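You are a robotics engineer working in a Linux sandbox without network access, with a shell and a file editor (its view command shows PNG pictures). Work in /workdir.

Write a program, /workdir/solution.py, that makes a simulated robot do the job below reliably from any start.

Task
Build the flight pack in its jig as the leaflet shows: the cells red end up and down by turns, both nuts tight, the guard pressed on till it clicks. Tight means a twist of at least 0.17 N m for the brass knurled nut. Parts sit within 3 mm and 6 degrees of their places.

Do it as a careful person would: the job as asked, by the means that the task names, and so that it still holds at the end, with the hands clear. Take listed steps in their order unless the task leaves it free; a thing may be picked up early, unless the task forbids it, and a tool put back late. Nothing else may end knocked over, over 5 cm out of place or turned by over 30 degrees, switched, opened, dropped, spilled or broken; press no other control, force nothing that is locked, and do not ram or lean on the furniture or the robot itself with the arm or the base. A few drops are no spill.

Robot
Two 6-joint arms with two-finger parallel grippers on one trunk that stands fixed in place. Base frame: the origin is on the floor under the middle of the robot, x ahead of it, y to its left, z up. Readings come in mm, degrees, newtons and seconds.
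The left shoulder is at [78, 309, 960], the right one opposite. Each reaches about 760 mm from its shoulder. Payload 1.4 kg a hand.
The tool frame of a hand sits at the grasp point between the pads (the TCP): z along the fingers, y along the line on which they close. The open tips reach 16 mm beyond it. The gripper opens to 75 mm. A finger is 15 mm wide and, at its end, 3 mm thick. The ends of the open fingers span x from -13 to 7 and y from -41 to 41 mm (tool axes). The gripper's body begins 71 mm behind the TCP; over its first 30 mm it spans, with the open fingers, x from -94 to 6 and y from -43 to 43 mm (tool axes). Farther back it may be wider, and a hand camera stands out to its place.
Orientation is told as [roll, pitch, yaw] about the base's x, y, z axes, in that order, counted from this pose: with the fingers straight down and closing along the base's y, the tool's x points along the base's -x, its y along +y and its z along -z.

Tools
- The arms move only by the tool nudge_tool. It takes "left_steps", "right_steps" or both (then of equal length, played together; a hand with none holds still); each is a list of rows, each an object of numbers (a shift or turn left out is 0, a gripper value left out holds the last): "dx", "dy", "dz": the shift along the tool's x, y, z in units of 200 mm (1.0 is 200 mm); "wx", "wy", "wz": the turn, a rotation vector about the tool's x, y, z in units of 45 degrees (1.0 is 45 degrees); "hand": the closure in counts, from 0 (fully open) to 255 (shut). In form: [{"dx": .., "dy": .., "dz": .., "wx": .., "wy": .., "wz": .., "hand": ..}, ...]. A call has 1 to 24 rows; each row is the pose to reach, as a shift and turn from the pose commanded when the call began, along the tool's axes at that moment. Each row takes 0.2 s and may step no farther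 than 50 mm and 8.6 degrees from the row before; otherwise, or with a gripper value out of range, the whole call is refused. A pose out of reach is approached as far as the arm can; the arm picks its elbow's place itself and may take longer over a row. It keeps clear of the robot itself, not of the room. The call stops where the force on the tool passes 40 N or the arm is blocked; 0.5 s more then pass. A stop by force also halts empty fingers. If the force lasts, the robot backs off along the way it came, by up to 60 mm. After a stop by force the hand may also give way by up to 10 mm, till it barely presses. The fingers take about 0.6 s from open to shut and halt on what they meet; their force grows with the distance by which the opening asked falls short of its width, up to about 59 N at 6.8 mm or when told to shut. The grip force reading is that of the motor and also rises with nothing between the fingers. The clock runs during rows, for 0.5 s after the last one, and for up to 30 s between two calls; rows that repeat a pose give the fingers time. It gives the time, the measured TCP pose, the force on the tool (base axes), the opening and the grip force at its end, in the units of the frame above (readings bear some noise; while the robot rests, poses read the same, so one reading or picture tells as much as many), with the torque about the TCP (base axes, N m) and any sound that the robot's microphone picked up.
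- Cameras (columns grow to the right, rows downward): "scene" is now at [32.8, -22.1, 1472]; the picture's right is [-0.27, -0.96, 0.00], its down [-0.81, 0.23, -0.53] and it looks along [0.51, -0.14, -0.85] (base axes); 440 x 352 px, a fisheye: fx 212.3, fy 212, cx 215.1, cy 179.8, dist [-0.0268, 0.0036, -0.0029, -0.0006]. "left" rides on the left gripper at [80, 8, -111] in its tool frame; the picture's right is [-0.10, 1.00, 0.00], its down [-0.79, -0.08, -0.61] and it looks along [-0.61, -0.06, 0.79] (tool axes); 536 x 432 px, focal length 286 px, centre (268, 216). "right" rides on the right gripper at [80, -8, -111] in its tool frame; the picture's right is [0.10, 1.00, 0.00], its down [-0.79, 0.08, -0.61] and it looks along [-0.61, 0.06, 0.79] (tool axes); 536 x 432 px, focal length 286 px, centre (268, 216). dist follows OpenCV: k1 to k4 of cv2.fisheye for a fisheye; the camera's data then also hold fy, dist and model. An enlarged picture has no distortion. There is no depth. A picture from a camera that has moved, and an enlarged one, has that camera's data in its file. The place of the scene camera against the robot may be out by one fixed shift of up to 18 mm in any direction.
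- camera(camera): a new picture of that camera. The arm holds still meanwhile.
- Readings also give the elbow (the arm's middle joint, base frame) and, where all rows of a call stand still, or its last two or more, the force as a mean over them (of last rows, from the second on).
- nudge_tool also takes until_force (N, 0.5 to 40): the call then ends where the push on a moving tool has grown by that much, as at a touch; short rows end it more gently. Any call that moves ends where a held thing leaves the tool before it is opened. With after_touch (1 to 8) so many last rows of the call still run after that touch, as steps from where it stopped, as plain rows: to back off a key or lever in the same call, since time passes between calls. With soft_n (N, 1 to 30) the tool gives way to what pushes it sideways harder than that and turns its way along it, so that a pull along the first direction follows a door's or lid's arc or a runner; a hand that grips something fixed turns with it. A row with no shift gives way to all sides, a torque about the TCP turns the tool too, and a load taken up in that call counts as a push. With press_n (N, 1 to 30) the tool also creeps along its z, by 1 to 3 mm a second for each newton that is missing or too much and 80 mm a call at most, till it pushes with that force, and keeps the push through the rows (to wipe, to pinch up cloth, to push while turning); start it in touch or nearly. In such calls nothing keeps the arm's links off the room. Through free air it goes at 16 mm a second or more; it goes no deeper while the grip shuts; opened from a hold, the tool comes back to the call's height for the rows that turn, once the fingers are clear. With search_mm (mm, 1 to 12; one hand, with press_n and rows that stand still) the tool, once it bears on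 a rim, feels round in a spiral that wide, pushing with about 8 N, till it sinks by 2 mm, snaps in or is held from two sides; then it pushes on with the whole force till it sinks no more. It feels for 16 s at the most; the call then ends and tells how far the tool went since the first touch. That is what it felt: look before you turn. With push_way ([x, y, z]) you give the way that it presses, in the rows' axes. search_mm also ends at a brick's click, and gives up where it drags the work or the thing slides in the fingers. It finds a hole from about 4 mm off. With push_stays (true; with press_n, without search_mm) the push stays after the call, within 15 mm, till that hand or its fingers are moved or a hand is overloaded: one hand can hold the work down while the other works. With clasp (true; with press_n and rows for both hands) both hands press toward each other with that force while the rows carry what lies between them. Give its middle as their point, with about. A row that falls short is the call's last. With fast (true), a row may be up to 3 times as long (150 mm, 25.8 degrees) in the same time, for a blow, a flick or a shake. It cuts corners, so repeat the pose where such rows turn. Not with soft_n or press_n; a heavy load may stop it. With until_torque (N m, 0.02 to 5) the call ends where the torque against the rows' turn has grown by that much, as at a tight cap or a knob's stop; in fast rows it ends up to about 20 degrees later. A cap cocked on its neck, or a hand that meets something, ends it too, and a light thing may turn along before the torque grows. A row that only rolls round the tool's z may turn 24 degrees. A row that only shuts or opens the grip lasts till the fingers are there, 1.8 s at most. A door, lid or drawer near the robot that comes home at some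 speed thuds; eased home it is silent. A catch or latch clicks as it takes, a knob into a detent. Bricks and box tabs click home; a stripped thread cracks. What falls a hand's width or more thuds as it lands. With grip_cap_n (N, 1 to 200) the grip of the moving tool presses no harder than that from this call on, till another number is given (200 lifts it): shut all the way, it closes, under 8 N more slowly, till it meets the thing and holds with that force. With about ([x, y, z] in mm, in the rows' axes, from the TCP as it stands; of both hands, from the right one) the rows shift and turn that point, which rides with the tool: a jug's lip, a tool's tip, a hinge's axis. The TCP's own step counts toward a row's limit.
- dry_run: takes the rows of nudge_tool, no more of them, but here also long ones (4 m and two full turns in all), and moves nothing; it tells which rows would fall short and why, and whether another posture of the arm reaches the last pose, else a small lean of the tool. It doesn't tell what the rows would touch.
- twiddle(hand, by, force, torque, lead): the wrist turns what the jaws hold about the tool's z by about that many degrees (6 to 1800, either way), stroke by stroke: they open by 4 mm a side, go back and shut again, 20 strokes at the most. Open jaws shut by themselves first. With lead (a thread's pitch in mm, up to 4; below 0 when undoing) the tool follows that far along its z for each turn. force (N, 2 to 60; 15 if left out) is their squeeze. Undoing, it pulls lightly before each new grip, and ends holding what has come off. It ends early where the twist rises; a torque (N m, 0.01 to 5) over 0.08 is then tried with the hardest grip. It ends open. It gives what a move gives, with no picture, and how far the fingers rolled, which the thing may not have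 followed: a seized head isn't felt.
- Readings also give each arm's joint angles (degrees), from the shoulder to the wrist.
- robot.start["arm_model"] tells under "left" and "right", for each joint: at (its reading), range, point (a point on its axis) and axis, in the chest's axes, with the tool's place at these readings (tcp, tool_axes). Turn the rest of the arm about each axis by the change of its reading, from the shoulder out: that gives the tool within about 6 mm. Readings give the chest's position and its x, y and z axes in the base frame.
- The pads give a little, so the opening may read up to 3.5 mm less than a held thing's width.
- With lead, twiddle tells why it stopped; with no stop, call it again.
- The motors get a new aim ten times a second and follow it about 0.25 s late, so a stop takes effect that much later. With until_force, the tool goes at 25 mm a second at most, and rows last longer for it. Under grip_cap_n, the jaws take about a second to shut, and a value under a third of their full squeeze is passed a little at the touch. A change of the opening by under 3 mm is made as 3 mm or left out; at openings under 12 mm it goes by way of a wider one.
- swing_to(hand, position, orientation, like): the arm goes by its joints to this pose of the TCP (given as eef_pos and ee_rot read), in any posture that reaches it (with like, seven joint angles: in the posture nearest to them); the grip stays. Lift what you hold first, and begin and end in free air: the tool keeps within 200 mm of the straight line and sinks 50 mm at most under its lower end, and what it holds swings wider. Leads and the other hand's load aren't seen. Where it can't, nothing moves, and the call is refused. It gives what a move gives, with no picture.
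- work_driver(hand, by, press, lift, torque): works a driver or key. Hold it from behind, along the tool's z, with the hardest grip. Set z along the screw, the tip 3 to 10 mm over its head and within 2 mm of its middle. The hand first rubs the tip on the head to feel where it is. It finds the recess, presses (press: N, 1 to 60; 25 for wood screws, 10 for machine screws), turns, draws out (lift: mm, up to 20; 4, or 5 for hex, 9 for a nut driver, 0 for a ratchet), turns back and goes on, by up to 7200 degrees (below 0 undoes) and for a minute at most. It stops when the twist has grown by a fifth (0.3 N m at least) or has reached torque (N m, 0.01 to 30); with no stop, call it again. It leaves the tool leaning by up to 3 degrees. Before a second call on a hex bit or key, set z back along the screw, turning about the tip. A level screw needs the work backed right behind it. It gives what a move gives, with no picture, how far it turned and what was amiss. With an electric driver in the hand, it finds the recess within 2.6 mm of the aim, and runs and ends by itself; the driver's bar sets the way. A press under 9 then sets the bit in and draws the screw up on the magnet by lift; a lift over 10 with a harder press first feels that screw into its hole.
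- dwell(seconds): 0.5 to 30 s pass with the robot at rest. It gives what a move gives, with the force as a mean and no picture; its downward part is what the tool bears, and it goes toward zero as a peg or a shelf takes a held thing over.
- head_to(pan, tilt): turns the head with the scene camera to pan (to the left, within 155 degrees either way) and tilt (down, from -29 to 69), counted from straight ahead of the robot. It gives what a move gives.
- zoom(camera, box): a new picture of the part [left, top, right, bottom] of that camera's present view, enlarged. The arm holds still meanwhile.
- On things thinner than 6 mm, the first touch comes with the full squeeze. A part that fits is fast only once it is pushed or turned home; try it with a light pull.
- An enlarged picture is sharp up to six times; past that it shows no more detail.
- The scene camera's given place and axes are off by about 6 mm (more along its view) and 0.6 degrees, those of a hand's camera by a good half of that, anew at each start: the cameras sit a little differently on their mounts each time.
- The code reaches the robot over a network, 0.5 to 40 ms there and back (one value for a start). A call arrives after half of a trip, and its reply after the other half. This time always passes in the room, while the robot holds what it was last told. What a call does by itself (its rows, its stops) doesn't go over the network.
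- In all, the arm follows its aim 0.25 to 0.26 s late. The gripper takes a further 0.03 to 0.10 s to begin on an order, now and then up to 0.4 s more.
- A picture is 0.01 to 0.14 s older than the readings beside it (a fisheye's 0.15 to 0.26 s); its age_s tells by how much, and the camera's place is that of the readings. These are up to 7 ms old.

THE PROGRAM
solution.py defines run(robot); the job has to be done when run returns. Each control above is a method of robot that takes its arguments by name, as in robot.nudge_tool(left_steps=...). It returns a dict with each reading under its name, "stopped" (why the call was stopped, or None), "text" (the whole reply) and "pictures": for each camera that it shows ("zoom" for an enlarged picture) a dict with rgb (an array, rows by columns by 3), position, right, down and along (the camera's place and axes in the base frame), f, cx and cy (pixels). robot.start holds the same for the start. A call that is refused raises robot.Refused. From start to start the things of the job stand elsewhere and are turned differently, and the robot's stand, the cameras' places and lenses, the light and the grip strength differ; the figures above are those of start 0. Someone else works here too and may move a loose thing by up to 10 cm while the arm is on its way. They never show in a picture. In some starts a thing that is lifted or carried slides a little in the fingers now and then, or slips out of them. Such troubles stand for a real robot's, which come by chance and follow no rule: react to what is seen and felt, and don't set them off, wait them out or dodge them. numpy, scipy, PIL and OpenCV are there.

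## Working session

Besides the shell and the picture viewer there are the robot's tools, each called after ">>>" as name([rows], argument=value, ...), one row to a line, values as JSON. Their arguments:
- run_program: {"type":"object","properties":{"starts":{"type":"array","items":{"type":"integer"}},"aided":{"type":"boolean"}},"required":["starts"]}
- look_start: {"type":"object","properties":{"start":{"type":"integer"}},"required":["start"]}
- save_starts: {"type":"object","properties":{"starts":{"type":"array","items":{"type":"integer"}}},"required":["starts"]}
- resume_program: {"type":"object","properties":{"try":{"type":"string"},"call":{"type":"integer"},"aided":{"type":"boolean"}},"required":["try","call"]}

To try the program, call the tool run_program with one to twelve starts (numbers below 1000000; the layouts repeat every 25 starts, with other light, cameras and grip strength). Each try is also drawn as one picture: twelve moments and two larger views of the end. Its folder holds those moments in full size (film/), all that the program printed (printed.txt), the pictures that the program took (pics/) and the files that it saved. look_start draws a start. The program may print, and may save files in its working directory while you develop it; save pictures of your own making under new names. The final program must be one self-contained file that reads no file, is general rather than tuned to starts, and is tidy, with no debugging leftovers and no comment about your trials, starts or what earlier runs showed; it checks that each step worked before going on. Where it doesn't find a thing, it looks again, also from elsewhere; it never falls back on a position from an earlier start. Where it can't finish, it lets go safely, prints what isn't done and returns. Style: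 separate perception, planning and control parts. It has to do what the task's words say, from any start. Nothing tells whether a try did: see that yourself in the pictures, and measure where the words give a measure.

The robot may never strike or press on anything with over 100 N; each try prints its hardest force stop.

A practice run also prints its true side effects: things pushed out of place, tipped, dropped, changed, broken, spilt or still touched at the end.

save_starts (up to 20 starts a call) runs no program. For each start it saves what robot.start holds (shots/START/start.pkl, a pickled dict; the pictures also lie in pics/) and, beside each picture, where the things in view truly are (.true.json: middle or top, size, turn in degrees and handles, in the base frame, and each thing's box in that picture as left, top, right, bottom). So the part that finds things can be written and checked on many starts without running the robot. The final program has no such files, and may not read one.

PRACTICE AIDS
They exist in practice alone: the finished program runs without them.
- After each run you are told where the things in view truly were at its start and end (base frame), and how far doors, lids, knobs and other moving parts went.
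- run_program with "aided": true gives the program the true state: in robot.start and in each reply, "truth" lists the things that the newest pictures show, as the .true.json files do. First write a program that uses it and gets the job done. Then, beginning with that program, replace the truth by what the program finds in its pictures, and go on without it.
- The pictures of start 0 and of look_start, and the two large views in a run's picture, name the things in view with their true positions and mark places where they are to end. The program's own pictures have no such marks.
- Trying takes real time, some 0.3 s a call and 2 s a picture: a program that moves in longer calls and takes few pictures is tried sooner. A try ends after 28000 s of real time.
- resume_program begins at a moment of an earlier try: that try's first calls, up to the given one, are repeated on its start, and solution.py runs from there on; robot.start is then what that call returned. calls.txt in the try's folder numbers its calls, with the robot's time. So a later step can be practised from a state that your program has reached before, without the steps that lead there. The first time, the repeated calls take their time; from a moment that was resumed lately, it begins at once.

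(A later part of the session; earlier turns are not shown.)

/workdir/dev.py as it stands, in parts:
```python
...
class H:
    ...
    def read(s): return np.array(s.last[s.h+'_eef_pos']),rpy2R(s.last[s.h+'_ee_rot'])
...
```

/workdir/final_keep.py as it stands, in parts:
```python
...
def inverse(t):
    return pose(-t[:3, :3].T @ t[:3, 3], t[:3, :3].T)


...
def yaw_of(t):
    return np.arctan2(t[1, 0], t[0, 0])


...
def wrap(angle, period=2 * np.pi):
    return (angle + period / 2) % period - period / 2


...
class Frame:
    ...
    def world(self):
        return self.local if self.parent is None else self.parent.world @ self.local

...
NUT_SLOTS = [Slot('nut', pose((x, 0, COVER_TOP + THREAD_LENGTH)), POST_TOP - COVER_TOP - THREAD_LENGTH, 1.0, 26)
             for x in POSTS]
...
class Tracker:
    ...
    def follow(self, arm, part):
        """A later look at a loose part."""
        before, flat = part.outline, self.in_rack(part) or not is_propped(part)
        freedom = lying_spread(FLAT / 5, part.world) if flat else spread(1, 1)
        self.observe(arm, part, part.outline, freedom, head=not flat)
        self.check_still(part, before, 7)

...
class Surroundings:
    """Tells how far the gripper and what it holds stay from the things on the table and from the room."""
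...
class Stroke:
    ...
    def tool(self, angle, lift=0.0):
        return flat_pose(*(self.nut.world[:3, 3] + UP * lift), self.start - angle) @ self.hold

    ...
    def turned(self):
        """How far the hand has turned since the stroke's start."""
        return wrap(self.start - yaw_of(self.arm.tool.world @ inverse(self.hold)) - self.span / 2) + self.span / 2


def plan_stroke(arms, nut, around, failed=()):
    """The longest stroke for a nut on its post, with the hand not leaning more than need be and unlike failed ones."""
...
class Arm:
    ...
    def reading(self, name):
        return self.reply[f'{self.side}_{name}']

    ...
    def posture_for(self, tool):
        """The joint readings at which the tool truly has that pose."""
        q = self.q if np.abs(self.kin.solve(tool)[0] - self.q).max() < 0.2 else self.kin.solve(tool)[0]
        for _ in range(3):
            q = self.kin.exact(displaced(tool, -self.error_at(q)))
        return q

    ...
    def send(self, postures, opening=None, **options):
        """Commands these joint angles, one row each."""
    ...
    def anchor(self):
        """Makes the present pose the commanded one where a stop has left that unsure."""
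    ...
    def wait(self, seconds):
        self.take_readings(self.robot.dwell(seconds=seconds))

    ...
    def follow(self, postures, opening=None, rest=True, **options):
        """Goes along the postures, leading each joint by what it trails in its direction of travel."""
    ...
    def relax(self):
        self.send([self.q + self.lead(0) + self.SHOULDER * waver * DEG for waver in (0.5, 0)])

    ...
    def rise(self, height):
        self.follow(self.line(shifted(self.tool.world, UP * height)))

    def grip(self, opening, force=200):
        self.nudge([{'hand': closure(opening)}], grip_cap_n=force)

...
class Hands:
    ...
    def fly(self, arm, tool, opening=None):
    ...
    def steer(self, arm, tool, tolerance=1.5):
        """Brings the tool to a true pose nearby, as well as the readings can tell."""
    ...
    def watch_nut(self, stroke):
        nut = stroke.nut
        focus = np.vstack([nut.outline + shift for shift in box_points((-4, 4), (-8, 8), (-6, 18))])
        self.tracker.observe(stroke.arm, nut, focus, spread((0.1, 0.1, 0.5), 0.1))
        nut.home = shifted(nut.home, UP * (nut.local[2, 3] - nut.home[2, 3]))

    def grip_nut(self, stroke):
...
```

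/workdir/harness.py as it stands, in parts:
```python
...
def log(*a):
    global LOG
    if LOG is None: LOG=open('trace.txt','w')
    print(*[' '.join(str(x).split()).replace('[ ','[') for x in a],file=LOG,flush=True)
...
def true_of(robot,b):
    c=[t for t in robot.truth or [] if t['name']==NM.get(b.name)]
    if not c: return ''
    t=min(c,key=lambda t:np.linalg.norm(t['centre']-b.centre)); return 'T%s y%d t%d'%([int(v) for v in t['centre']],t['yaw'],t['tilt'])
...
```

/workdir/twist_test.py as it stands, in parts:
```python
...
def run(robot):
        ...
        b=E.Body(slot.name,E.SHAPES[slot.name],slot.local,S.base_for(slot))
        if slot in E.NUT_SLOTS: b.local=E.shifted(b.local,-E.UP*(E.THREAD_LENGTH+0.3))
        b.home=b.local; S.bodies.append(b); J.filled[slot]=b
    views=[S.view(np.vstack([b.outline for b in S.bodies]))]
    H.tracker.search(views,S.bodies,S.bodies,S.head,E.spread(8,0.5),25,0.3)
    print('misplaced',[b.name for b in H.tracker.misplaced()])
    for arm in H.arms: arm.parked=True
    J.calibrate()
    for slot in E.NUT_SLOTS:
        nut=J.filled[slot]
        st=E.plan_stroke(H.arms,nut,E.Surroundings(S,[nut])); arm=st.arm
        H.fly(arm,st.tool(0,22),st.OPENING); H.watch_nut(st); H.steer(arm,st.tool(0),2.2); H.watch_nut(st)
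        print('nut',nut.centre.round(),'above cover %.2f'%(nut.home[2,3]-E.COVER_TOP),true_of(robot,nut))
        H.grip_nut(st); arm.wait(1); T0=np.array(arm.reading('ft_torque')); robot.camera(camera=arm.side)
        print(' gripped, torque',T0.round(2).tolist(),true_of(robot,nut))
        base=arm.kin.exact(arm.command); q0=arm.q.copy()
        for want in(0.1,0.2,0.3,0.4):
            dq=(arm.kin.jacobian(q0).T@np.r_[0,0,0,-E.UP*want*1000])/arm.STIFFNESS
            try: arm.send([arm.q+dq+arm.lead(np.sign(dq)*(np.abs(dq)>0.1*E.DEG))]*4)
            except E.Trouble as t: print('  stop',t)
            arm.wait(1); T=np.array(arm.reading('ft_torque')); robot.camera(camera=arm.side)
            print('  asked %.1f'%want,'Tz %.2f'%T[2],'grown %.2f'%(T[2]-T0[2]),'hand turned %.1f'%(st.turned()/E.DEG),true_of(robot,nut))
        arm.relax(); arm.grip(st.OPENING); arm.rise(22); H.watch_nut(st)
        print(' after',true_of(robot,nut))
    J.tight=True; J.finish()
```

>>> resume_program(try="046_start63", call=1384, aided=true)

```text
start 63: the program ran to its end; ended at 2002 s after 92 calls; force stops 0; side effects: none; picture: runs/048_start63/film.png
truly, at the start (base frame, mm): cell shell middle [445.0, -193.0, 786.0], turned -86.0 degrees; lithium cell middle [513.0, 200.0, 776.0], turned -90.0 degrees; lithium cell middle [513.0, 252.0, 776.0], turned -90.0 degrees; lithium cell middle [569.0, 148.0, 776.0], turned -90.0 degrees; lithium cell middle [569.0, 252.0, 776.0], turned -90.0 degrees; lithium cell middle [513.0, 148.0, 776.0], turned -90.0 degrees; lithium cell middle [569.0, 200.0, 776.0], turned -90.0 degrees; orange spacer frame middle [520.0, -272.0, 745.0], turned -87.0 degrees; green contact board middle [625.0, -293.0,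 758.0], turned 0.0 degrees; blue pack cover middle [663.0, -318.0, 745.0], turned 56.0 degrees; red connector guard middle [550.0, 305.0, 747.0], turned -94.0 degrees
truly, at the end (base frame, mm): cell shell middle [561.0, -36.0, 792.0], turned -90.0 degrees; lithium cell middle [561.0, -68.0, 782.0], turned -170.0 degrees; lithium cell middle [561.0, -4.0, 782.0], turned -131.0 degrees; lithium cell middle [561.0, -25.0, 782.0], turned -51.0 degrees; lithium cell middle [561.0, -46.0, 782.0], turned 10.0 degrees; lithium cell middle [561.0, 18.0, 782.0], turned -81.0 degrees; lithium cell middle [561.0, -89.0, 782.0], turned -39.0 degrees; orange spacer frame middle [561.0, -36.0, 806.0], turned -90.0 degrees; green contact board middle [561.0, -35.0, 825.0], turned -90.0 degrees; blue pack cover middle [561.0, -36.0, 822.0], turned -90.0 degrees; brass knurled nut middle [561.0, 39.0, 834.0], turned -51.0 degrees; brass knurled nut middle [561.0, -111.0, 833.0], turned 11.0 degrees; red connector guard middle [561.0, -61.0, 835.0], turned -90.0 degrees
[('shell', [561, -35, 792], -90, 0), ('cell', [562, -68, 782], -170, 0), ('cell', [561, -3, 782], -131, 180), ('cell', [561, -24, 782], -51, 0), ('cell', [561, -46, 782], 10, 180), ('cell', [561, 19, 782], -81, 0), ('cell', [561, -89, 782], -39, 180), ('frame', [561, -35, 806], -90, 0), ('board', [561, -35, 825], -90, 0), ('cover', [561, -35, 822], -90, 0), ('guard', [561, -61, 835], -90, 0)]
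offset [ 1.8 -8.9  0.0]
misplaced []
nut [562.0  40.0 833.0] above cover -0.30 T[561, 40, 834] y-51 t0
 gripped, torque [-0.02, -0.02, 0.01] T[561, 40, 834] y-50 t0
  asked 0.1 Tz 0.02 grown 0.01 hand turned 0.4 T[561, 40, 834] y-50 t0
  asked 0.2 Tz 0.09 grown 0.08 hand turned 1.3 T[562, 40, 834] y-50 t0
  asked 0.3 Tz 0.00 grown -0.01 hand turned 2.8 T[562, 40, 834] y-51 t1
  asked 0.4 Tz 0.04 grown 0.03 hand turned 4.3 T[562, 40, 834] y-50 t1
 after T[561, 40, 834] y-50 t0
nut [ 561.0 -110.0  833.0] above cover -0.56 T[561, -110, 833] y11 t0
 gripped, torque [0.04, -0.03, -0.02] T[560, -110, 833] y11 t0
  asked 0.1 Tz 0.07 grown 0.09 hand turned 0.2 T[560, -110, 833] y11 t0
  asked 0.2 Tz 0.02 grown 0.04 hand turned 1.1 T[561, -110, 833] y11 t0
  asked 0.3 Tz 0.06 grown 0.08 hand turned 2.2 T[561, -110, 833] y11 t0
  asked 0.4 Tz 0.00 grown 0.02 hand turned 3.7 T[561, -111, 833] y11 t1
 after T[561, -111, 833] y11 t0
The flight pack is built.
```

```bash
cd /workdir; python3 - <<'E'
s=open('twist_test.py').read()
a=s.index("        H.grip_nut(st)"); b=s.index("        arm.relax()")
s=s[:a]+'''        H.NUT_SQUEEZE=200; H.grip_nut(st); arm.wait(1); robot.camera(camera=arm.side)
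        rd=lambda:'T %s F %s hand %.1f'%(arm.reading('ft_torque'),arm.reading('contact_force'),st.turned()/E.DEG)
        print(' gripped',rd(),true_of(robot,nut))
        for want in(0.17,0.27):
            at=st.turned()
            try: arm.follow([arm.posture_for(st.tool(at+k*1.5*E.DEG,-1)) for k in range(1,16)],rest=False,until_torque=want); stop=None
            except E.Trouble as t: stop=type(t).__name__
            robot.camera(camera=arm.side); print('  until %.2f'%want,stop,rd(),true_of(robot,nut))
            arm.anchor()
        for ahead in(3,4,5,6,7):
            at=st.turned()
            try: arm.send([arm.posture_for(st.tool(at+ahead*E.DEG,-1))]*2); stop=None
            except E.Trouble as t: stop=type(t).__name__
            robot.camera(camera=arm.side); print('  ahead %d'%ahead,stop,rd(),true_of(robot,nut))
            if abs(arm.reading('ft_torque')[2])>0.45: break
'''+s[b:]
open('twist_test.py','w').write(s)
E
cp twist_test.py solution.py
```

```text
(no output)
```

>>> resume_program(try="046_start63", call=1384, aided=true)

```text
start 63: the program ran to its end; ended at 2000 s after 92 calls; force stops 0; side effects: none; picture: runs/049_start63/film.png
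truly, at the start (base frame, mm): cell shell middle [445.0, -193.0, 786.0], turned -86.0 degrees; lithium cell middle [513.0, 200.0, 776.0], turned -90.0 degrees; lithium cell middle [513.0, 252.0, 776.0], turned -90.0 degrees; lithium cell middle [569.0, 148.0, 776.0], turned -90.0 degrees; lithium cell middle [569.0, 252.0, 776.0], turned -90.0 degrees; lithium cell middle [513.0, 148.0, 776.0], turned -90.0 degrees; lithium cell middle [569.0, 200.0, 776.0], turned -90.0 degrees; orange spacer frame middle [520.0, -272.0, 745.0], turned -87.0 degrees; green contact board middle [625.0, -293.0, 758.0], turned 0.0 degrees; blue pack cover middle [663.0, -318.0, 745.0], turned 56.0 degrees; red connector guard middle [550.0, 305.0, 747.0], turned -94.0 degrees
truly, at the end (base frame, mm): cell shell middle [561.0, -35.0, 792.0], turned -90.0 degrees; lithium cell middle [561.0, -67.0, 782.0], turned -170.0 degrees; lithium cell middle [562.0, -3.0, 782.0], turned -131.0 degrees; lithium cell middle [561.0, -24.0, 782.0], turned -51.0 degrees; lithium cell middle [561.0, -45.0, 782.0], turned 9.0 degrees; lithium cell middle [562.0, 19.0, 782.0], turned -81.0 degrees; lithium cell middle [561.0, -88.0, 782.0], turned -40.0 degrees; orange spacer frame middle [561.0, -34.0, 806.0], turned -90.0 degrees; green contact board middle [561.0, -34.0, 825.0], turned -91.0 degrees; blue pack cover middle [561.0, -35.0, 822.0], turned -90.0 degrees; brass knurled nut middle [562.0, 40.0, 834.0], turned -84.0 degrees; brass knurled nut middle [561.0, -110.0, 833.0], turned 11.0 degrees; red connector guard middle [561.0, -60.0, 835.0], turned -90.0 degrees
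[('shell', [561, -35, 792], -90, 0), ('frame', [561, -35, 806], -90, 0), ('cover', [561, -35, 822], -90, 0)]
offset [ 1.8 -8.9  0.0]
misplaced []
nut [562.0  40.0 833.0] above cover -0.24 T[561, 40, 834] y-51 t0
 gripped T [-0.04, 0.01, -0.03] F [0.5, -0.6, 0.3] hand -0.0 T[561, 40, 834] y-50 t0
  until 0.17 Stall T [0.05, 0.03, 0.01] F [-0.9, 1.3, 0.0] hand 12.3 T[561, 40, 834] y-51 t0
  until 0.27 Stall T [0.06, 0.1, 0.16] F [-0.8, 0.1, 0.1] hand 33.2 T[562, 40, 834] y-71 t0
  ahead 3 None T [-0.12, 0.06, 0.28] F [1.6, -1.7, 1.6] hand 33.9 T[562, 40, 834] y-72 t0
  ahead 4 None T [-0.14, 0.07, 0.32] F [1.2, -2.4, 4.3] hand 35.2 T[562, 40, 834] y-73 t0
  ahead 5 None T [0.0, 0.12, 0.35] F [1.7, -2.1, 2.7] hand 37.9 T[562, 40, 834] y-76 t0
  ahead 6 None T [-0.06, 0.13, 0.37] F [2.0, -1.6, 2.9] hand 41.4 T[562, 40, 834] y-79 t0
  ahead 7 None T [0.02, 0.13, 0.35] F [1.3, -0.9, 1.7] hand 45.8 T[562, 40, 834] y-84 t0
 after T[562, 40, 834] y-84 t0
nut [ 561.0 -109.0  833.0] above cover -0.56 T[561, -110, 833] y11 t0
 gripped T [-0.01, 0.05, -0.04] F [-0.6, 0.3, -0.5] hand -0.1 T[560, -110, 833] y11 t0
  until 0.17 Stall T [0.04, 0.04, 0.08] F [-1.4, -1.4, -0.2] hand 11.0 T[560, -110, 833] y11 t0
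  until 0.27 Stall T [0.1, -0.03, -0.06] F [-3.3, -0.7, -1.2] hand 12.5 T[560, -110, 833] y11 t1
  ahead 3 None T [0.01, 0.02, 0.5] F [-0.7, -1.2, -0.9] hand 12.8 T[560, -110, 833] y11 t1
 after T[561, -110, 833] y11 t0
The flight pack is built.
```

```bash
cd /workdir
python3 - <<'E'
s=open('twist_test.py').read()
a=s.index("    for slot in E.NUT_SLOTS:\n        nut="); b=s.index("    J.tight=True")
s=s[:a]+'''    for slot in E.NUT_SLOTS[:1]:
        nut=J.filled[slot]
        st=E.plan_stroke(H.arms,nut,E.Surroundings(S,[nut])); arm=st.arm
        log('span',st.span/E.DEG,'lean',np.degrees(np.arccos(-st.hold[2,2])),arm.side)
        st.start-=45*E.DEG
        H.fly(arm,st.tool(0,22),st.OPENING); H.watch_nut(st); H.steer(arm,st.tool(0),2.2); H.watch_nut(st)
        H.NUT_SQUEEZE=200; H.grip_nut(st); arm.wait(1); robot.camera(camera=arm.side)
        tn=lambda:E.wrap(st.start-E.yaw_of(arm.tool.world@E.inverse(st.hold)))/E.DEG
        def rd(a):
            robot.camera(camera=arm.side); T=arm.reading('ft_torque')
            log('cmd %.1f hand %.1f'%(a,tn()),'T %.2f %.2f %.2f'%tuple(T),'F',arm.reading('contact_force'),'w',arm.opening,'g',arm.reading('grasp_force'),true_of(robot,nut),robot.n)
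        rd(0)
        for a in [*np.arange(1.5,27,1.5),*np.arange(24,-44,-4.),*np.arange(-40,75,3.)]:
            try: arm.send([arm.posture_for(st.tool(a*E.DEG,-1))]*2)
            except E.Trouble as t: log('stop',t); arm.anchor()
            rd(a)
            if abs(arm.reading('ft_torque')[2])>0.62: break
        arm.relax(); arm.grip(st.OPENING); arm.rise(22); H.watch_nut(st)
        print(' after',true_of(robot,nut))
'''+s[b:]
open('twist_test2.py','w').write(s)
E
cp twist_test2.py solution.py
```

```text
(no output)
```

>>> resume_program(try="046_start63", call=1384, aided=true)

```text
start 63: the program ran to its end; ended at 2022 s after 191 calls; force stops 0; side effects: none; picture: runs/050_start63/film.png
truly, at the start (base frame, mm): cell shell middle [445.0, -193.0, 786.0], turned -86.0 degrees; lithium cell middle [513.0, 200.0, 776.0], turned -90.0 degrees; lithium cell middle [513.0, 252.0, 776.0], turned -90.0 degrees; lithium cell middle [569.0, 148.0, 776.0], turned -90.0 degrees; lithium cell middle [569.0, 252.0, 776.0], turned -90.0 degrees; lithium cell middle [513.0, 148.0, 776.0], turned -90.0 degrees; lithium cell middle [569.0, 200.0, 776.0], turned -90.0 degrees; orange spacer frame middle [520.0, -272.0, 745.0], turned -87.0 degrees; green contact board middle [625.0, -293.0, 758.0], turned 0.0 degrees; blue pack cover middle [663.0, -318.0, 745.0], turned 56.0 degrees; red connector guard middle [550.0, 305.0, 747.0], turned -94.0 degrees
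truly, at the end (base frame, mm): cell shell middle [561.0, -35.0, 792.0], turned -90.0 degrees; lithium cell middle [561.0, -67.0, 782.0], turned -170.0 degrees; lithium cell middle [561.0, -3.0, 782.0], turned -131.0 degrees; lithium cell middle [561.0, -24.0, 782.0], turned -51.0 degrees; lithium cell middle [561.0, -45.0, 782.0], turned 9.0 degrees; lithium cell middle [562.0, 19.0, 782.0], turned -81.0 degrees; lithium cell middle [561.0, -88.0, 782.0], turned -40.0 degrees; orange spacer frame middle [561.0, -35.0, 806.0], turned -90.0 degrees; green contact board middle [562.0, -34.0, 825.0], turned -91.0 degrees; blue pack cover middle [562.0, -35.0, 822.0], turned -91.0 degrees; brass knurled nut middle [562.0, 40.0, 834.0], turned -109.0 degrees; brass knurled nut middle [561.0, -110.0, 833.0], turned 11.0 degrees; red connector guard middle [561.0, -60.0, 835.0], turned -90.0 degrees
[('shell', [561, -35, 792], -90, 0), ('frame', [561, -35, 806], -90, 0), ('cover', [561, -35, 822], -90, 0)]
offset [ 1.8 -8.9  0.0]
misplaced []
 after T[562, 40, 834] y-109 t0
The flight pack is built.
```

```bash
cd /workdir; cat runs/050_start63/trace.txt
```

```text
span 114.99999999999994 lean 39.99999999999999 left
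cmd 0.0 hand 0.3 T 0.03 0.07 0.01 F [-0.8, -0.1, 0.9] w 21.4 g 54.4 T[561, 40, 834] y-51 t0 1418
cmd 1.5 hand 0.5 T -0.07 0.03 0.06 F [-2.1, 1.0, 0.7] w 21.4 g 53.9 T[562, 40, 834] y-51 t0 1420
cmd 3.0 hand 2.2 T -0.05 -0.02 0.10 F [-1.3, 0.3, 0.9] w 21.2 g 54.5 T[562, 40, 834] y-51 t0 1422
cmd 4.5 hand 3.7 T -0.13 0.05 0.07 F [0.0, -0.2, 1.7] w 21.2 g 53.6 T[562, 40, 834] y-51 t0 1424
cmd 6.0 hand 5.3 T -0.05 0.08 0.02 F [-0.2, -1.1, 2.1] w 20.9 g 53.8 T[562, 40, 834] y-51 t0 1426
cmd 7.5 hand 7.0 T -0.09 0.04 -0.03 F [-0.1, 0.7, 2.3] w 20.7 g 54.6 T[562, 40, 834] y-51 t0 1428
cmd 9.0 hand 8.7 T -0.01 0.02 -0.01 F [0.4, -1.0, 2.3] w 20.5 g 53.5 T[562, 40, 834] y-50 t0 1430
cmd 10.5 hand 9.9 T -0.03 0.03 0.04 F [1.4, 0.0, 2.9] w 20.5 g 53.9 T[562, 40, 834] y-50 t0 1432
cmd 12.0 hand 11.1 T -0.01 0.03 0.12 F [0.5, -0.6, 1.8] w 20.2 g 54.4 T[562, 40, 834] y-50 t0 1434
cmd 13.5 hand 12.0 T -0.10 0.02 0.19 F [0.0, -0.5, 1.8] w 20.2 g 54.0 T[562, 40, 834] y-51 t0 1436
cmd 15.0 hand 13.3 T -0.05 0.03 0.22 F [0.8, -0.8, 2.0] w 20.2 g 53.8 T[562, 40, 834] y-51 t0 1438
cmd 16.5 hand 14.8 T -0.05 0.03 0.27 F [-0.1, -1.1, 1.3] w 20.2 g 54.2 T[562, 40, 834] y-53 t0 1440
cmd 18.0 hand 16.2 T 0.01 0.03 0.26 F [0.4, -1.2, 1.3] w 20.2 g 54.1 T[562, 40, 834] y-54 t0 1442
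cmd 19.5 hand 17.7 T 0.01 -0.01 0.33 F [0.1, -1.0, 0.7] w 20.2 g 53.8 T[562, 40, 834] y-55 t0 1444
cmd 21.0 hand 19.1 T -0.01 0.00 0.31 F [-2.0, -1.7, 0.6] w 20.2 g 54.8 T[562, 40, 834] y-57 t0 1446
cmd 22.5 hand 20.5 T 0.04 0.04 0.32 F [-1.4, -0.9, -0.3] w 20.2 g 54.2 T[562, 40, 834] y-58 t0 1448
cmd 24.0 hand 22.1 T 0.07 0.00 0.36 F [-2.7, -0.7, 0.8] w 20.2 g 54.2 T[561, 40, 834] y-60 t0 1450
cmd 25.5 hand 23.6 T 0.07 0.00 0.34 F [-2.0, 0.9, -0.2] w 20.2 g 54.1 T[561, 40, 834] y-61 t0 1452
cmd 24.0 hand 23.7 T 0.04 0.01 0.16 F [-3.7, 0.5, 0.3] w 20.2 g 53.4 T[561, 40, 834] y-61 t0 1454
cmd 20.0 hand 22.1 T 0.09 0.09 -0.16 F [0.9, -1.5, 1.3] w 20.2 g 54.1 T[562, 40, 834] y-60 t0 1456
cmd 16.0 hand 18.6 T 0.05 0.10 -0.30 F [-0.2, -0.2, 4.2] w 20.2 g 53.5 T[562, 40, 834] y-57 t0 1458
cmd 12.0 hand 14.6 T 0.03 0.11 -0.28 F [0.2, -0.2, 3.9] w 20.2 g 54.2 T[562, 40, 834] y-53 t0 1460
cmd 8.0 hand 10.4 T 0.01 0.04 -0.26 F [0.3, 0.1, 3.1] w 20.2 g 53.9 T[562, 40, 834] y-48 t0 1462
cmd 4.0 hand 6.6 T -0.04 0.02 -0.31 F [0.1, 0.7, 1.0] w 20.2 g 53.6 T[562, 40, 834] y-45 t0 1464
cmd 0.0 hand 2.5 T -0.02 -0.03 -0.29 F [-2.6, 0.4, -0.5] w 20.2 g 54.4 T[561, 40, 834] y-40 t0 1466
cmd -4.0 hand -1.3 T 0.04 -0.07 -0.27 F [-3.5, 1.9, 0.0] w 20.2 g 53.7 T[561, 40, 834] y-37 t0 1468
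cmd -8.0 hand -5.4 T 0.07 -0.06 -0.23 F [-3.4, 1.6, -0.1] w 20.2 g 54.2 T[560, 40, 834] y-33 t0 1470
cmd -12.0 hand -9.3 T 0.08 -0.08 -0.24 F [-2.7, 1.1, 0.7] w 20.2 g 54.5 T[561, 40, 834] y-29 t0 1472
cmd -16.0 hand -13.2 T 0.18 -0.09 -0.27 F [-3.7, 1.0, 0.0] w 20.2 g 53.8 T[560, 40, 834] y-25 t0 1474
cmd -20.0 hand -17.4 T 0.17 -0.07 -0.26 F [-3.5, 1.9, -0.1] w 20.2 g 53.7 T[561, 40, 834] y-21 t0 1476
cmd -24.0 hand -21.4 T 0.24 -0.06 -0.33 F [-2.1, 1.4, 0.1] w 20.2 g 54.5 T[561, 40, 834] y-17 t0 1478
cmd -28.0 hand -25.3 T 0.16 -0.05 -0.23 F [-3.1, 2.1, 0.1] w 20.2 g 54.4 T[561, 40, 834] y-13 t0 1480
cmd -32.0 hand -29.7 T 0.01 -0.06 -0.24 F [-4.0, 3.1, 0.4] w 20.2 g 53.6 T[561, 40, 834] y-9 t0 1482
cmd -36.0 hand -33.8 T 0.21 -0.07 -0.25 F [-3.6, 2.2, 0.0] w 20.2 g 54.1 T[561, 40, 834] y-5 t0 1484
cmd -40.0 hand -37.8 T 0.16 -0.06 -0.26 F [-3.5, 2.7, 0.4] w 20.2 g 54.2 T[561, 40, 834] y0 t0 1486
cmd -40.0 hand -38.2 T 0.22 0.00 -0.16 F [-3.3, 3.4, 0.1] w 20.2 g 54.2 T[561, 40, 834] y0 t0 1488
cmd -37.0 hand -37.6 T -0.11 0.10 0.07 F [0.0, -1.6, 2.7] w 20.2 g 54.3 T[561, 40, 834] y-1 t0 1490
cmd -34.0 hand -35.2 T -0.18 0.06 0.17 F [0.7, -2.2, 4.5] w 20.2 g 54.2 T[562, 40, 834] y-3 t0 1492
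cmd -31.0 hand -32.1 T -0.10 0.06 0.20 F [1.1, -2.5, 3.7] w 20.2 g 54.0 T[562, 40, 834] y-6 t0 1494
cmd -28.0 hand -29.6 T -0.19 0.08 0.25 F [-0.4, -0.4, 4.7] w 20.2 g 53.9 T[562, 40, 834] y-8 t0 1496
cmd -25.0 hand -26.9 T -0.06 0.10 0.29 F [1.2, -2.5, 4.2] w 20.2 g 54.1 T[562, 40, 834] y-11 t0 1498
cmd -22.0 hand -23.7 T -0.02 0.13 0.26 F [0.3, -1.6, 4.4] w 20.2 g 53.5 T[562, 40, 834] y-14 t1 1500
cmd -19.0 hand -21.0 T -0.04 0.14 0.24 F [0.4, -2.0, 5.3] w 20.2 g 53.5 T[562, 40, 834] y-17 t0 1502
cmd -16.0 hand -17.8 T -0.10 0.18 0.25 F [0.5, -1.4, 4.0] w 20.2 g 54.4 T[563, 40, 834] y-20 t1 1504
cmd -13.0 hand -14.9 T -0.06 0.14 0.27 F [0.5, -1.8, 4.5] w 20.2 g 53.9 T[563, 40, 834] y-23 t1 1506
cmd -10.0 hand -12.0 T -0.05 0.08 0.24 F [0.1, -1.7, 3.3] w 20.2 g 53.9 T[563, 40, 834] y-26 t1 1508
cmd -7.0 hand -9.4 T -0.15 0.12 0.31 F [-0.5, -0.8, 4.9] w 20.2 g 53.9 T[563, 40, 834] y-28 t1 1510
cmd -4.0 hand -6.2 T -0.09 0.07 0.30 F [0.4, -1.4, 2.9] w 20.2 g 53.9 T[563, 40, 834] y-31 t1 1512
cmd -1.0 hand -3.2 T -0.05 0.14 0.32 F [0.6, -2.3, 4.8] w 20.2 g 53.9 T[563, 40, 834] y-34 t1 1514
cmd 2.0 hand -0.1 T -0.07 0.12 0.31 F [0.3, -1.3, 3.3] w 20.2 g 53.8 T[563, 40, 834] y-37 t1 1516
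cmd 5.0 hand 2.8 T -0.02 0.10 0.32 F [-0.1, -0.9, 4.4] w 20.2 g 53.7 T[563, 40, 834] y-40 t1 1518
cmd 8.0 hand 5.6 T -0.13 0.16 0.34 F [0.7, -0.9, 3.8] w 20.2 g 54.0 T[563, 40, 834] y-43 t1 1520
cmd 11.0 hand 8.4 T -0.16 0.08 0.38 F [0.5, -1.2, 4.5] w 20.2 g 54.5 T[563, 40, 834] y-46 t1 1522
cmd 14.0 hand 11.4 T -0.14 0.09 0.31 F [1.2, -0.6, 3.5] w 20.2 g 54.4 T[563, 40, 834] y-49 t1 1524
cmd 17.0 hand 14.8 T -0.09 0.04 0.36 F [-0.4, -1.3, 0.9] w 20.2 g 54.2 T[563, 40, 834] y-52 t1 1526
cmd 20.0 hand 17.7 T -0.15 0.01 0.34 F [0.8, -0.9, -0.1] w 20.2 g 54.2 T[563, 40, 834] y-55 t1 1528
cmd 23.0 hand 20.7 T -0.17 -0.03 0.33 F [-0.5, -1.2, 0.1] w 20.2 g 53.5 T[563, 40, 834] y-58 t1 1530
cmd 26.0 hand 23.7 T -0.16 -0.05 0.32 F [-1.2, -0.2, -0.2] w 20.2 g 54.3 T[563, 40, 834] y-61 t1 1532
cmd 29.0 hand 26.8 T -0.16 -0.08 0.37 F [-2.8, 0.4, -0.7] w 20.2 g 54.1 T[562, 40, 834] y-64 t0 1534
cmd 32.0 hand 29.9 T -0.19 -0.08 0.34 F [-3.3, 0.0, 0.0] w 20.2 g 53.8 T[562, 40, 834] y-67 t0 1536
cmd 35.0 hand 32.9 T -0.22 -0.10 0.35 F [-4.1, 0.8, 0.6] w 20.2 g 54.1 T[562, 40, 834] y-70 t0 1538
cmd 38.0 hand 36.1 T -0.18 -0.08 0.34 F [-3.7, 0.2, -0.1] w 20.2 g 53.7 T[562, 40, 834] y-73 t0 1540
cmd 41.0 hand 38.7 T -0.20 -0.07 0.36 F [-4.4, 0.5, -0.2] w 20.2 g 53.8 T[562, 40, 834] y-76 t0 1542
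cmd 44.0 hand 42.0 T -0.19 -0.05 0.35 F [-3.4, -0.1, 0.1] w 20.2 g 53.9 T[562, 40, 834] y-79 t0 1544
cmd 47.0 hand 44.7 T -0.07 0.00 0.34 F [-3.3, 0.9, 1.2] w 20.2 g 54.1 T[561, 40, 834] y-82 t0 1546
cmd 50.0 hand 48.3 T -0.10 0.00 0.39 F [-4.2, 1.2, 0.0] w 20.2 g 53.8 T[562, 40, 834] y-85 t0 1548
cmd 53.0 hand 51.1 T -0.20 -0.08 0.32 F [-3.7, -0.4, -0.2] w 20.2 g 53.9 T[562, 40, 834] y-88 t0 1550
cmd 56.0 hand 53.9 T -0.11 0.02 0.38 F [-4.5, 0.6, 0.1] w 20.2 g 54.1 T[561, 40, 834] y-91 t0 1552
cmd 59.0 hand 57.3 T -0.19 -0.06 0.39 F [-5.0, 0.8, 0.1] w 20.2 g 53.9 T[562, 40, 834] y-94 t0 1554
cmd 62.0 hand 60.3 T -0.18 -0.03 0.38 F [-4.6, 1.0, 0.0] w 20.2 g 54.2 T[562, 40, 834] y-97 t0 1556
cmd 65.0 hand 63.2 T -0.17 -0.03 0.40 F [-4.9, 0.3, -0.2] w 20.2 g 53.8 T[562, 40, 834] y-100 t0 1558
cmd 68.0 hand 66.4 T -0.17 -0.06 0.37 F [-6.1, -0.2, -0.6] w 20.2 g 53.4 T[562, 40, 834] y-103 t0 1560
cmd 71.0 hand 69.5 T -0.19 -0.05 0.39 F [-5.5, -0.5, 0.2] w 20.2 g 53.8 T[562, 40, 834] y-106 t0 1562
cmd 74.0 hand 72.2 T -0.15 -0.06 0.38 F [-6.3, 0.7, 0.3] w 20.2 g 53.5 T[562, 40, 834] y-109 t0 1564
```

```bash
cd /workdir; python3 - <<'E'
s=open('twist_test.py').read()
a=s.index("    for slot in E.NUT_SLOTS:\n        nut="); b=s.index("    J.tight=True")
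s=s[:a]+'''    for k,begin,angles in((1,110,[*np.arange(1.5,22,1.5),*np.arange(18,-108,-5.)]),(0,0,[*np.arange(2,40,2.)]),(1,0,[*np.arange(4,140,4.)])):
        nut=J.filled[E.NUT_SLOTS[k]]
        st=E.plan_stroke(H.arms,nut,E.Surroundings(S,[nut])); arm=st.arm
        log('nut',k,'span',st.span/E.DEG,'lean',np.degrees(np.arccos(-st.hold[2,2])),arm.side)
        st.start-=begin*E.DEG
        H.fly(arm,st.tool(0,22),st.OPENING); H.watch_nut(st); H.steer(arm,st.tool(0),2.2); H.watch_nut(st)
        H.NUT_SQUEEZE=200; H.grip_nut(st); arm.wait(1); robot.camera(camera=arm.side)
        tn=lambda:E.wrap(st.start-E.yaw_of(arm.tool.world@E.inverse(st.hold)))/E.DEG
        def rd(a):
            robot.camera(camera=arm.side); T=arm.reading('ft_torque')
            log('cmd %.1f hand %.1f'%(a,tn()),'T %.2f %.2f %.2f'%tuple(T),'F',arm.reading('contact_force'),'w',arm.opening,true_of(robot,nut),robot.n)
        rd(0); skip=False
        for a in angles:
            if a>0 and (begin+a)*E.DEG>st.span: continue
            if skip and a>tn(): continue
            try: arm.send([arm.posture_for(st.tool(a*E.DEG,-1))]*2)
            except E.Trouble as t: log('stop',t); arm.anchor()
            rd(a)
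            if arm.reading('ft_torque')[2]>0.7: skip=True
        arm.relax(); arm.grip(st.OPENING); arm.rise(22); H.watch_nut(st)
        print(' after',true_of(robot,nut))
'''+s[b:]
open('twist_test3.py','w').write(s)
E
cp twist_test3.py solution.py
```

```text
(no output)
```

>>> resume_program(try="046_start63", call=1384, aided=true)

```text
start 63: the program ran to its end; ended at 2053 s after 210 calls; force stops 0; side effects: none; picture: runs/051_start63/film.png
truly, at the start (base frame, mm): cell shell middle [445.0, -193.0, 786.0], turned -86.0 degrees; lithium cell middle [513.0, 200.0, 776.0], turned -90.0 degrees; lithium cell middle [513.0, 252.0, 776.0], turned -90.0 degrees; lithium cell middle [569.0, 148.0, 776.0], turned -90.0 degrees; lithium cell middle [569.0, 252.0, 776.0], turned -90.0 degrees; lithium cell middle [513.0, 148.0, 776.0], turned -90.0 degrees; lithium cell middle [569.0, 200.0, 776.0], turned -90.0 degrees; orange spacer frame middle [520.0, -272.0, 745.0], turned -87.0 degrees; green contact board middle [625.0, -293.0, 758.0], turned 0.0 degrees; blue pack cover middle [663.0, -318.0, 745.0], turned 56.0 degrees; red connector guard middle [550.0, 305.0, 747.0], turned -94.0 degrees
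truly, at the end (base frame, mm): cell shell middle [561.0, -35.0, 792.0], turned -90.0 degrees; lithium cell middle [561.0, -68.0, 782.0], turned -170.0 degrees; lithium cell middle [562.0, -3.0, 782.0], turned -129.0 degrees; lithium cell middle [561.0, -25.0, 782.0], turned -50.0 degrees; lithium cell middle [561.0, -46.0, 782.0], turned 9.0 degrees; lithium cell middle [561.0, 18.0, 782.0], turned -79.0 degrees; lithium cell middle [561.0, -89.0, 782.0], turned -40.0 degrees; orange spacer frame middle [561.0, -35.0, 806.0], turned -90.0 degrees; green contact board middle [561.0, -35.0, 825.0], turned -91.0 degrees; blue pack cover middle [561.0, -35.0, 822.0], turned -91.0 degrees; brass knurled nut middle [562.0, 39.0, 834.0], turned -73.0 degrees; brass knurled nut middle [561.0, -111.0, 833.0], turned 12.0 degrees; red connector guard middle [561.0, -61.0, 835.0], turned -90.0 degrees
[('shell', [561, -35, 792], -90, 0), ('frame', [561, -35, 806], -90, 0), ('cover', [561, -35, 822], -90, 0)]
offset [ 1.8 -8.9  0.0]
misplaced []
 after T[561, -111, 833] y12 t0
 after T[561, 39, 834] y-74 t0
 after T[561, -111, 833] y12 t0
The flight pack is built.
```

```bash
cd /workdir; cat runs/051_start63/trace.txt
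```

```text
nut 1 span 139.99999999999991 lean 34.999999999999986 right
cmd 0.0 hand -0.1 T 0.02 -0.02 0.04 F [0.3, -0.1, -0.9] w 20.9 T[561, -110, 833] y11 t0 1415
cmd 1.5 hand 0.0 T -0.05 -0.05 0.15 F [-1.6, -0.6, 0.1] w 20.9 T[561, -110, 833] y11 t0 1417
cmd 3.0 hand 0.3 T -0.10 -0.12 0.50 F [-2.2, -2.4, -0.6] w 20.9 T[561, -110, 833] y11 t0 1419
cmd 4.5 hand 1.3 T 0.05 -0.11 0.64 F [-2.3, -2.9, 0.1] w 21.2 T[561, -110, 833] y10 t0 1421
cmd 6.0 hand 2.7 T -0.01 -0.04 0.60 F [-2.4, -3.7, -0.2] w 21.2 T[560, -110, 833] y10 t0 1423
cmd 7.5 hand 4.2 T 0.04 -0.10 0.65 F [-3.3, -3.9, 0.2] w 21.4 T[561, -110, 833] y10 t0 1425
cmd 9.0 hand 6.0 T -0.02 -0.02 0.58 F [-1.7, -1.9, -0.6] w 21.4 T[560, -110, 833] y9 t0 1427
cmd 10.5 hand 7.6 T -0.05 -0.01 0.56 F [-2.4, -2.6, -0.4] w 21.4 T[560, -110, 833] y9 t0 1429
cmd 12.0 hand 8.9 T -0.02 -0.04 0.51 F [-3.3, -2.9, 1.1] w 21.6 T[560, -110, 833] y9 t0 1431
cmd 13.5 hand 10.6 T -0.07 0.00 0.48 F [-3.6, -2.3, -0.9] w 21.6 T[560, -110, 833] y9 t0 1433
cmd 15.0 hand 12.1 T -0.04 0.00 0.47 F [-3.4, -2.1, -0.5] w 21.6 T[560, -110, 833] y8 t0 1435
cmd 16.5 hand 13.7 T -0.07 0.02 0.42 F [-3.3, -2.2, 0.7] w 21.6 T[560, -110, 833] y8 t0 1437
cmd 18.0 hand 15.5 T -0.02 0.01 0.36 F [-3.3, -3.2, 1.0] w 21.6 T[560, -110, 833] y8 t0 1439
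cmd 19.5 hand 17.4 T -0.01 0.01 0.34 F [-3.0, -1.9, -0.1] w 21.6 T[560, -110, 833] y8 t0 1441
cmd 21.0 hand 19.0 T -0.02 0.03 0.28 F [-3.1, -3.9, -0.1] w 21.6 T[560, -110, 833] y8 t0 1443
cmd 18.0 hand 18.6 T 0.05 0.24 -0.15 F [2.1, 2.6, 4.9] w 21.6 T[560, -110, 833] y8 t0 1445
cmd 13.0 hand 14.9 T 0.06 0.01 -0.32 F [1.2, 2.4, 3.5] w 21.9 T[562, -110, 833] y9 t0 1447
cmd 8.0 hand 9.8 T 0.06 -0.02 -0.21 F [1.9, 1.6, 3.3] w 21.6 T[562, -110, 833] y9 t0 1449
cmd 3.0 hand 4.5 T 0.01 0.03 -0.10 F [1.6, 1.0, 3.8] w 21.4 T[562, -110, 833] y9 t0 1451
cmd -2.0 hand -1.1 T 0.11 0.00 0.04 F [1.8, 1.1, 2.5] w 20.7 T[562, -110, 833] y9 t1 1453
cmd -7.0 hand -5.8 T 0.07 0.03 -0.10 F [1.8, 1.2, 2.5] w 20.2 T[562, -110, 833] y9 t1 1455
cmd -12.0 hand -8.7 T -0.07 -0.02 -0.53 F [0.7, 2.0, 2.8] w 20.2 T[562, -110, 833] y10 t1 1457
cmd -17.0 hand -12.4 T 0.02 0.01 -0.72 F [0.4, 1.4, 2.9] w 20.7 T[563, -110, 833] y10 t1 1459
cmd -22.0 hand -17.8 T -0.01 0.06 -0.65 F [1.0, 2.3, 2.4] w 21.2 T[562, -110, 833] y10 t1 1461
cmd -27.0 hand -23.2 T 0.00 0.00 -0.51 F [1.8, 1.6, 2.3] w 21.4 T[563, -110, 833] y11 t1 1463
cmd -32.0 hand -28.7 T 0.05 0.03 -0.39 F [2.4, 1.2, 1.8] w 21.6 T[563, -110, 833] y11 t1 1465
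cmd -37.0 hand -34.5 T 0.11 -0.03 -0.29 F [2.2, 1.8, 2.3] w 21.6 T[562, -110, 833] y11 t0 1467
cmd -42.0 hand -41.0 T 0.07 -0.04 0.01 F [2.5, 0.1, 1.5] w 20.7 T[561, -110, 833] y11 t0 1469
cmd -47.0 hand -45.8 T 0.00 -0.07 -0.10 F [2.9, 1.4, 0.4] w 20.0 T[560, -110, 833] y11 t0 1471
cmd -52.0 hand -50.0 T 0.05 0.00 -0.24 F [1.0, 0.0, -0.2] w 20.0 T[560, -110, 833] y11 t1 1473
cmd -57.0 hand -54.6 T 0.09 -0.12 -0.30 F [-1.7, 0.1, 0.5] w 20.0 T[560, -110, 833] y11 t1 1475
cmd -62.0 hand -59.2 T -0.01 -0.16 -0.48 F [-2.0, 0.6, 0.3] w 20.2 T[559, -111, 834] y12 t2 1477
cmd -67.0 hand -64.4 T -0.07 -0.11 -0.45 F [-1.8, 2.3, 0.4] w 20.2 T[558, -111, 834] y12 t2 1479
!! 1480 nudge_tool stopped in row 2 (right hand): the held thing left the tool; the commanded pose is now the measured one [] 74.8 0.0
stop stopped in row 2 (right hand): the held thing left the tool; the commanded pose is now the measured one
cmd -72.0 hand -72.4 T 0.02 0.00 -0.01 F [-0.7, 0.3, 0.4] w 0.0 T[561, -111, 833] y12 t0 1482
cmd -77.0 hand -76.4 T 0.01 -0.04 -0.04 F [-2.2, -1.3, 0.2] w 0.0 T[561, -111, 833] y12 t0 1484
cmd -82.0 hand -81.2 T -0.02 0.00 -0.04 F [-3.1, -0.2, 0.8] w 0.0 T[561, -111, 833] y12 t0 1486
cmd -87.0 hand -86.2 T -0.03 -0.02 -0.04 F [-3.5, 0.3, 0.0] w 0.0 T[561, -111, 833] y12 t0 1488
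cmd -92.0 hand -91.2 T -0.01 0.00 0.00 F [-4.1, -0.6, 0.5] w 0.0 T[561, -111, 833] y12 t0 1490
cmd -97.0 hand -96.3 T -0.02 -0.05 -0.01 F [-4.3, -0.1, 0.3] w 0.0 T[561, -111, 833] y12 t0 1492
cmd -102.0 hand -101.4 T -0.01 0.02 -0.05 F [-3.9, -0.4, 0.6] w 0.0 T[561, -111, 833] y12 t0 1494
cmd -107.0 hand -106.6 T -0.05 0.01 -0.02 F [-3.0, -0.6, 0.4] w 0.0 T[561, -111, 833] y12 t0 1496
nut 0 span 114.99999999999994 lean 39.99999999999999 left
cmd 0.0 hand 0.1 T -0.05 0.00 -0.01 F [1.3, -0.7, 0.7] w 21.4 T[562, 39, 834] y-51 t0 1517
cmd 2.0 hand 1.6 T -0.09 0.01 0.08 F [2.8, -3.0, 4.7] w 21.4 T[562, 39, 834] y-51 t0 1519
cmd 4.0 hand 3.5 T -0.09 0.00 0.05 F [1.3, -3.1, 3.0] w 21.2 T[562, 39, 834] y-51 t0 1521
cmd 6.0 hand 5.5 T -0.11 0.01 -0.02 F [1.3, -2.8, 3.8] w 20.9 T[562, 39, 834] y-51 t0 1523
cmd 8.0 hand 7.7 T -0.09 -0.01 -0.05 F [2.7, -2.2, 3.3] w 20.7 T[562, 39, 834] y-51 t1 1525
cmd 10.0 hand 9.5 T -0.09 0.01 -0.03 F [2.7, -2.5, 3.8] w 20.5 T[563, 39, 834] y-50 t1 1527
cmd 12.0 hand 11.1 T -0.06 0.05 0.13 F [1.6, -2.5, 3.5] w 20.2 T[563, 39, 834] y-50 t1 1529
cmd 14.0 hand 12.5 T 0.00 0.02 0.22 F [2.2, -3.9, 3.8] w 20.2 T[563, 39, 834] y-51 t1 1531
cmd 16.0 hand 14.4 T 0.03 0.02 0.35 F [0.7, -3.8, 2.8] w 20.2 T[563, 39, 834] y-53 t1 1533
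cmd 18.0 hand 16.5 T 0.04 0.00 0.31 F [1.5, -2.4, 3.1] w 20.2 T[563, 39, 834] y-55 t1 1535
cmd 20.0 hand 18.1 T 0.11 0.05 0.30 F [1.6, -3.1, 3.4] w 20.2 T[563, 39, 834] y-56 t1 1537
cmd 22.0 hand 20.4 T 0.05 0.05 0.33 F [1.6, -2.4, 4.5] w 20.2 T[563, 39, 834] y-59 t1 1539
cmd 24.0 hand 22.2 T -0.11 0.07 0.32 F [0.3, -2.6, 4.0] w 20.2 T[563, 39, 834] y-60 t1 1541
cmd 26.0 hand 23.8 T -0.10 0.07 0.29 F [1.4, -2.7, 4.0] w 20.2 T[563, 39, 834] y-62 t1 1543
cmd 28.0 hand 26.1 T -0.12 0.06 0.35 F [1.8, -1.6, 4.3] w 20.2 T[563, 39, 834] y-64 t1 1545
cmd 30.0 hand 28.1 T -0.03 0.07 0.31 F [0.9, -1.8, 3.7] w 20.2 T[563, 39, 834] y-66 t1 1547
cmd 32.0 hand 30.0 T -0.04 0.07 0.31 F [1.9, -1.6, 3.3] w 20.2 T[563, 39, 834] y-68 t1 1549
cmd 34.0 hand 32.3 T 0.00 0.08 0.35 F [1.1, -3.8, 2.9] w 20.2 T[563, 39, 834] y-70 t1 1551
cmd 36.0 hand 33.8 T -0.05 0.07 0.38 F [0.3, -2.6, 2.9] w 20.2 T[563, 39, 834] y-72 t1 1553
cmd 38.0 hand 35.9 T -0.13 0.04 0.34 F [0.8, -1.9, 4.2] w 20.2 T[563, 39, 834] y-74 t1 1555
nut 1 span 129.99999999999991 lean 29.999999999999993 right
cmd 0.0 hand 0.2 T 0.03 0.02 -0.12 F [-1.0, 0.6, 0.3] w 20.7 T[560, -110, 833] y12 t0 1577
cmd 4.0 hand 3.1 T -0.03 0.08 0.10 F [4.9, 0.2, 3.3] w 20.2 T[561, -110, 833] y12 t0 1579
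cmd 8.0 hand 5.5 T -0.01 0.08 0.40 F [3.7, 0.1, 2.3] w 20.2 T[561, -111, 833] y12 t0 1581
cmd 12.0 hand 8.4 T 0.00 0.08 0.71 F [4.1, -0.1, 3.5] w 20.5 T[561, -111, 833] y12 t0 1583
```

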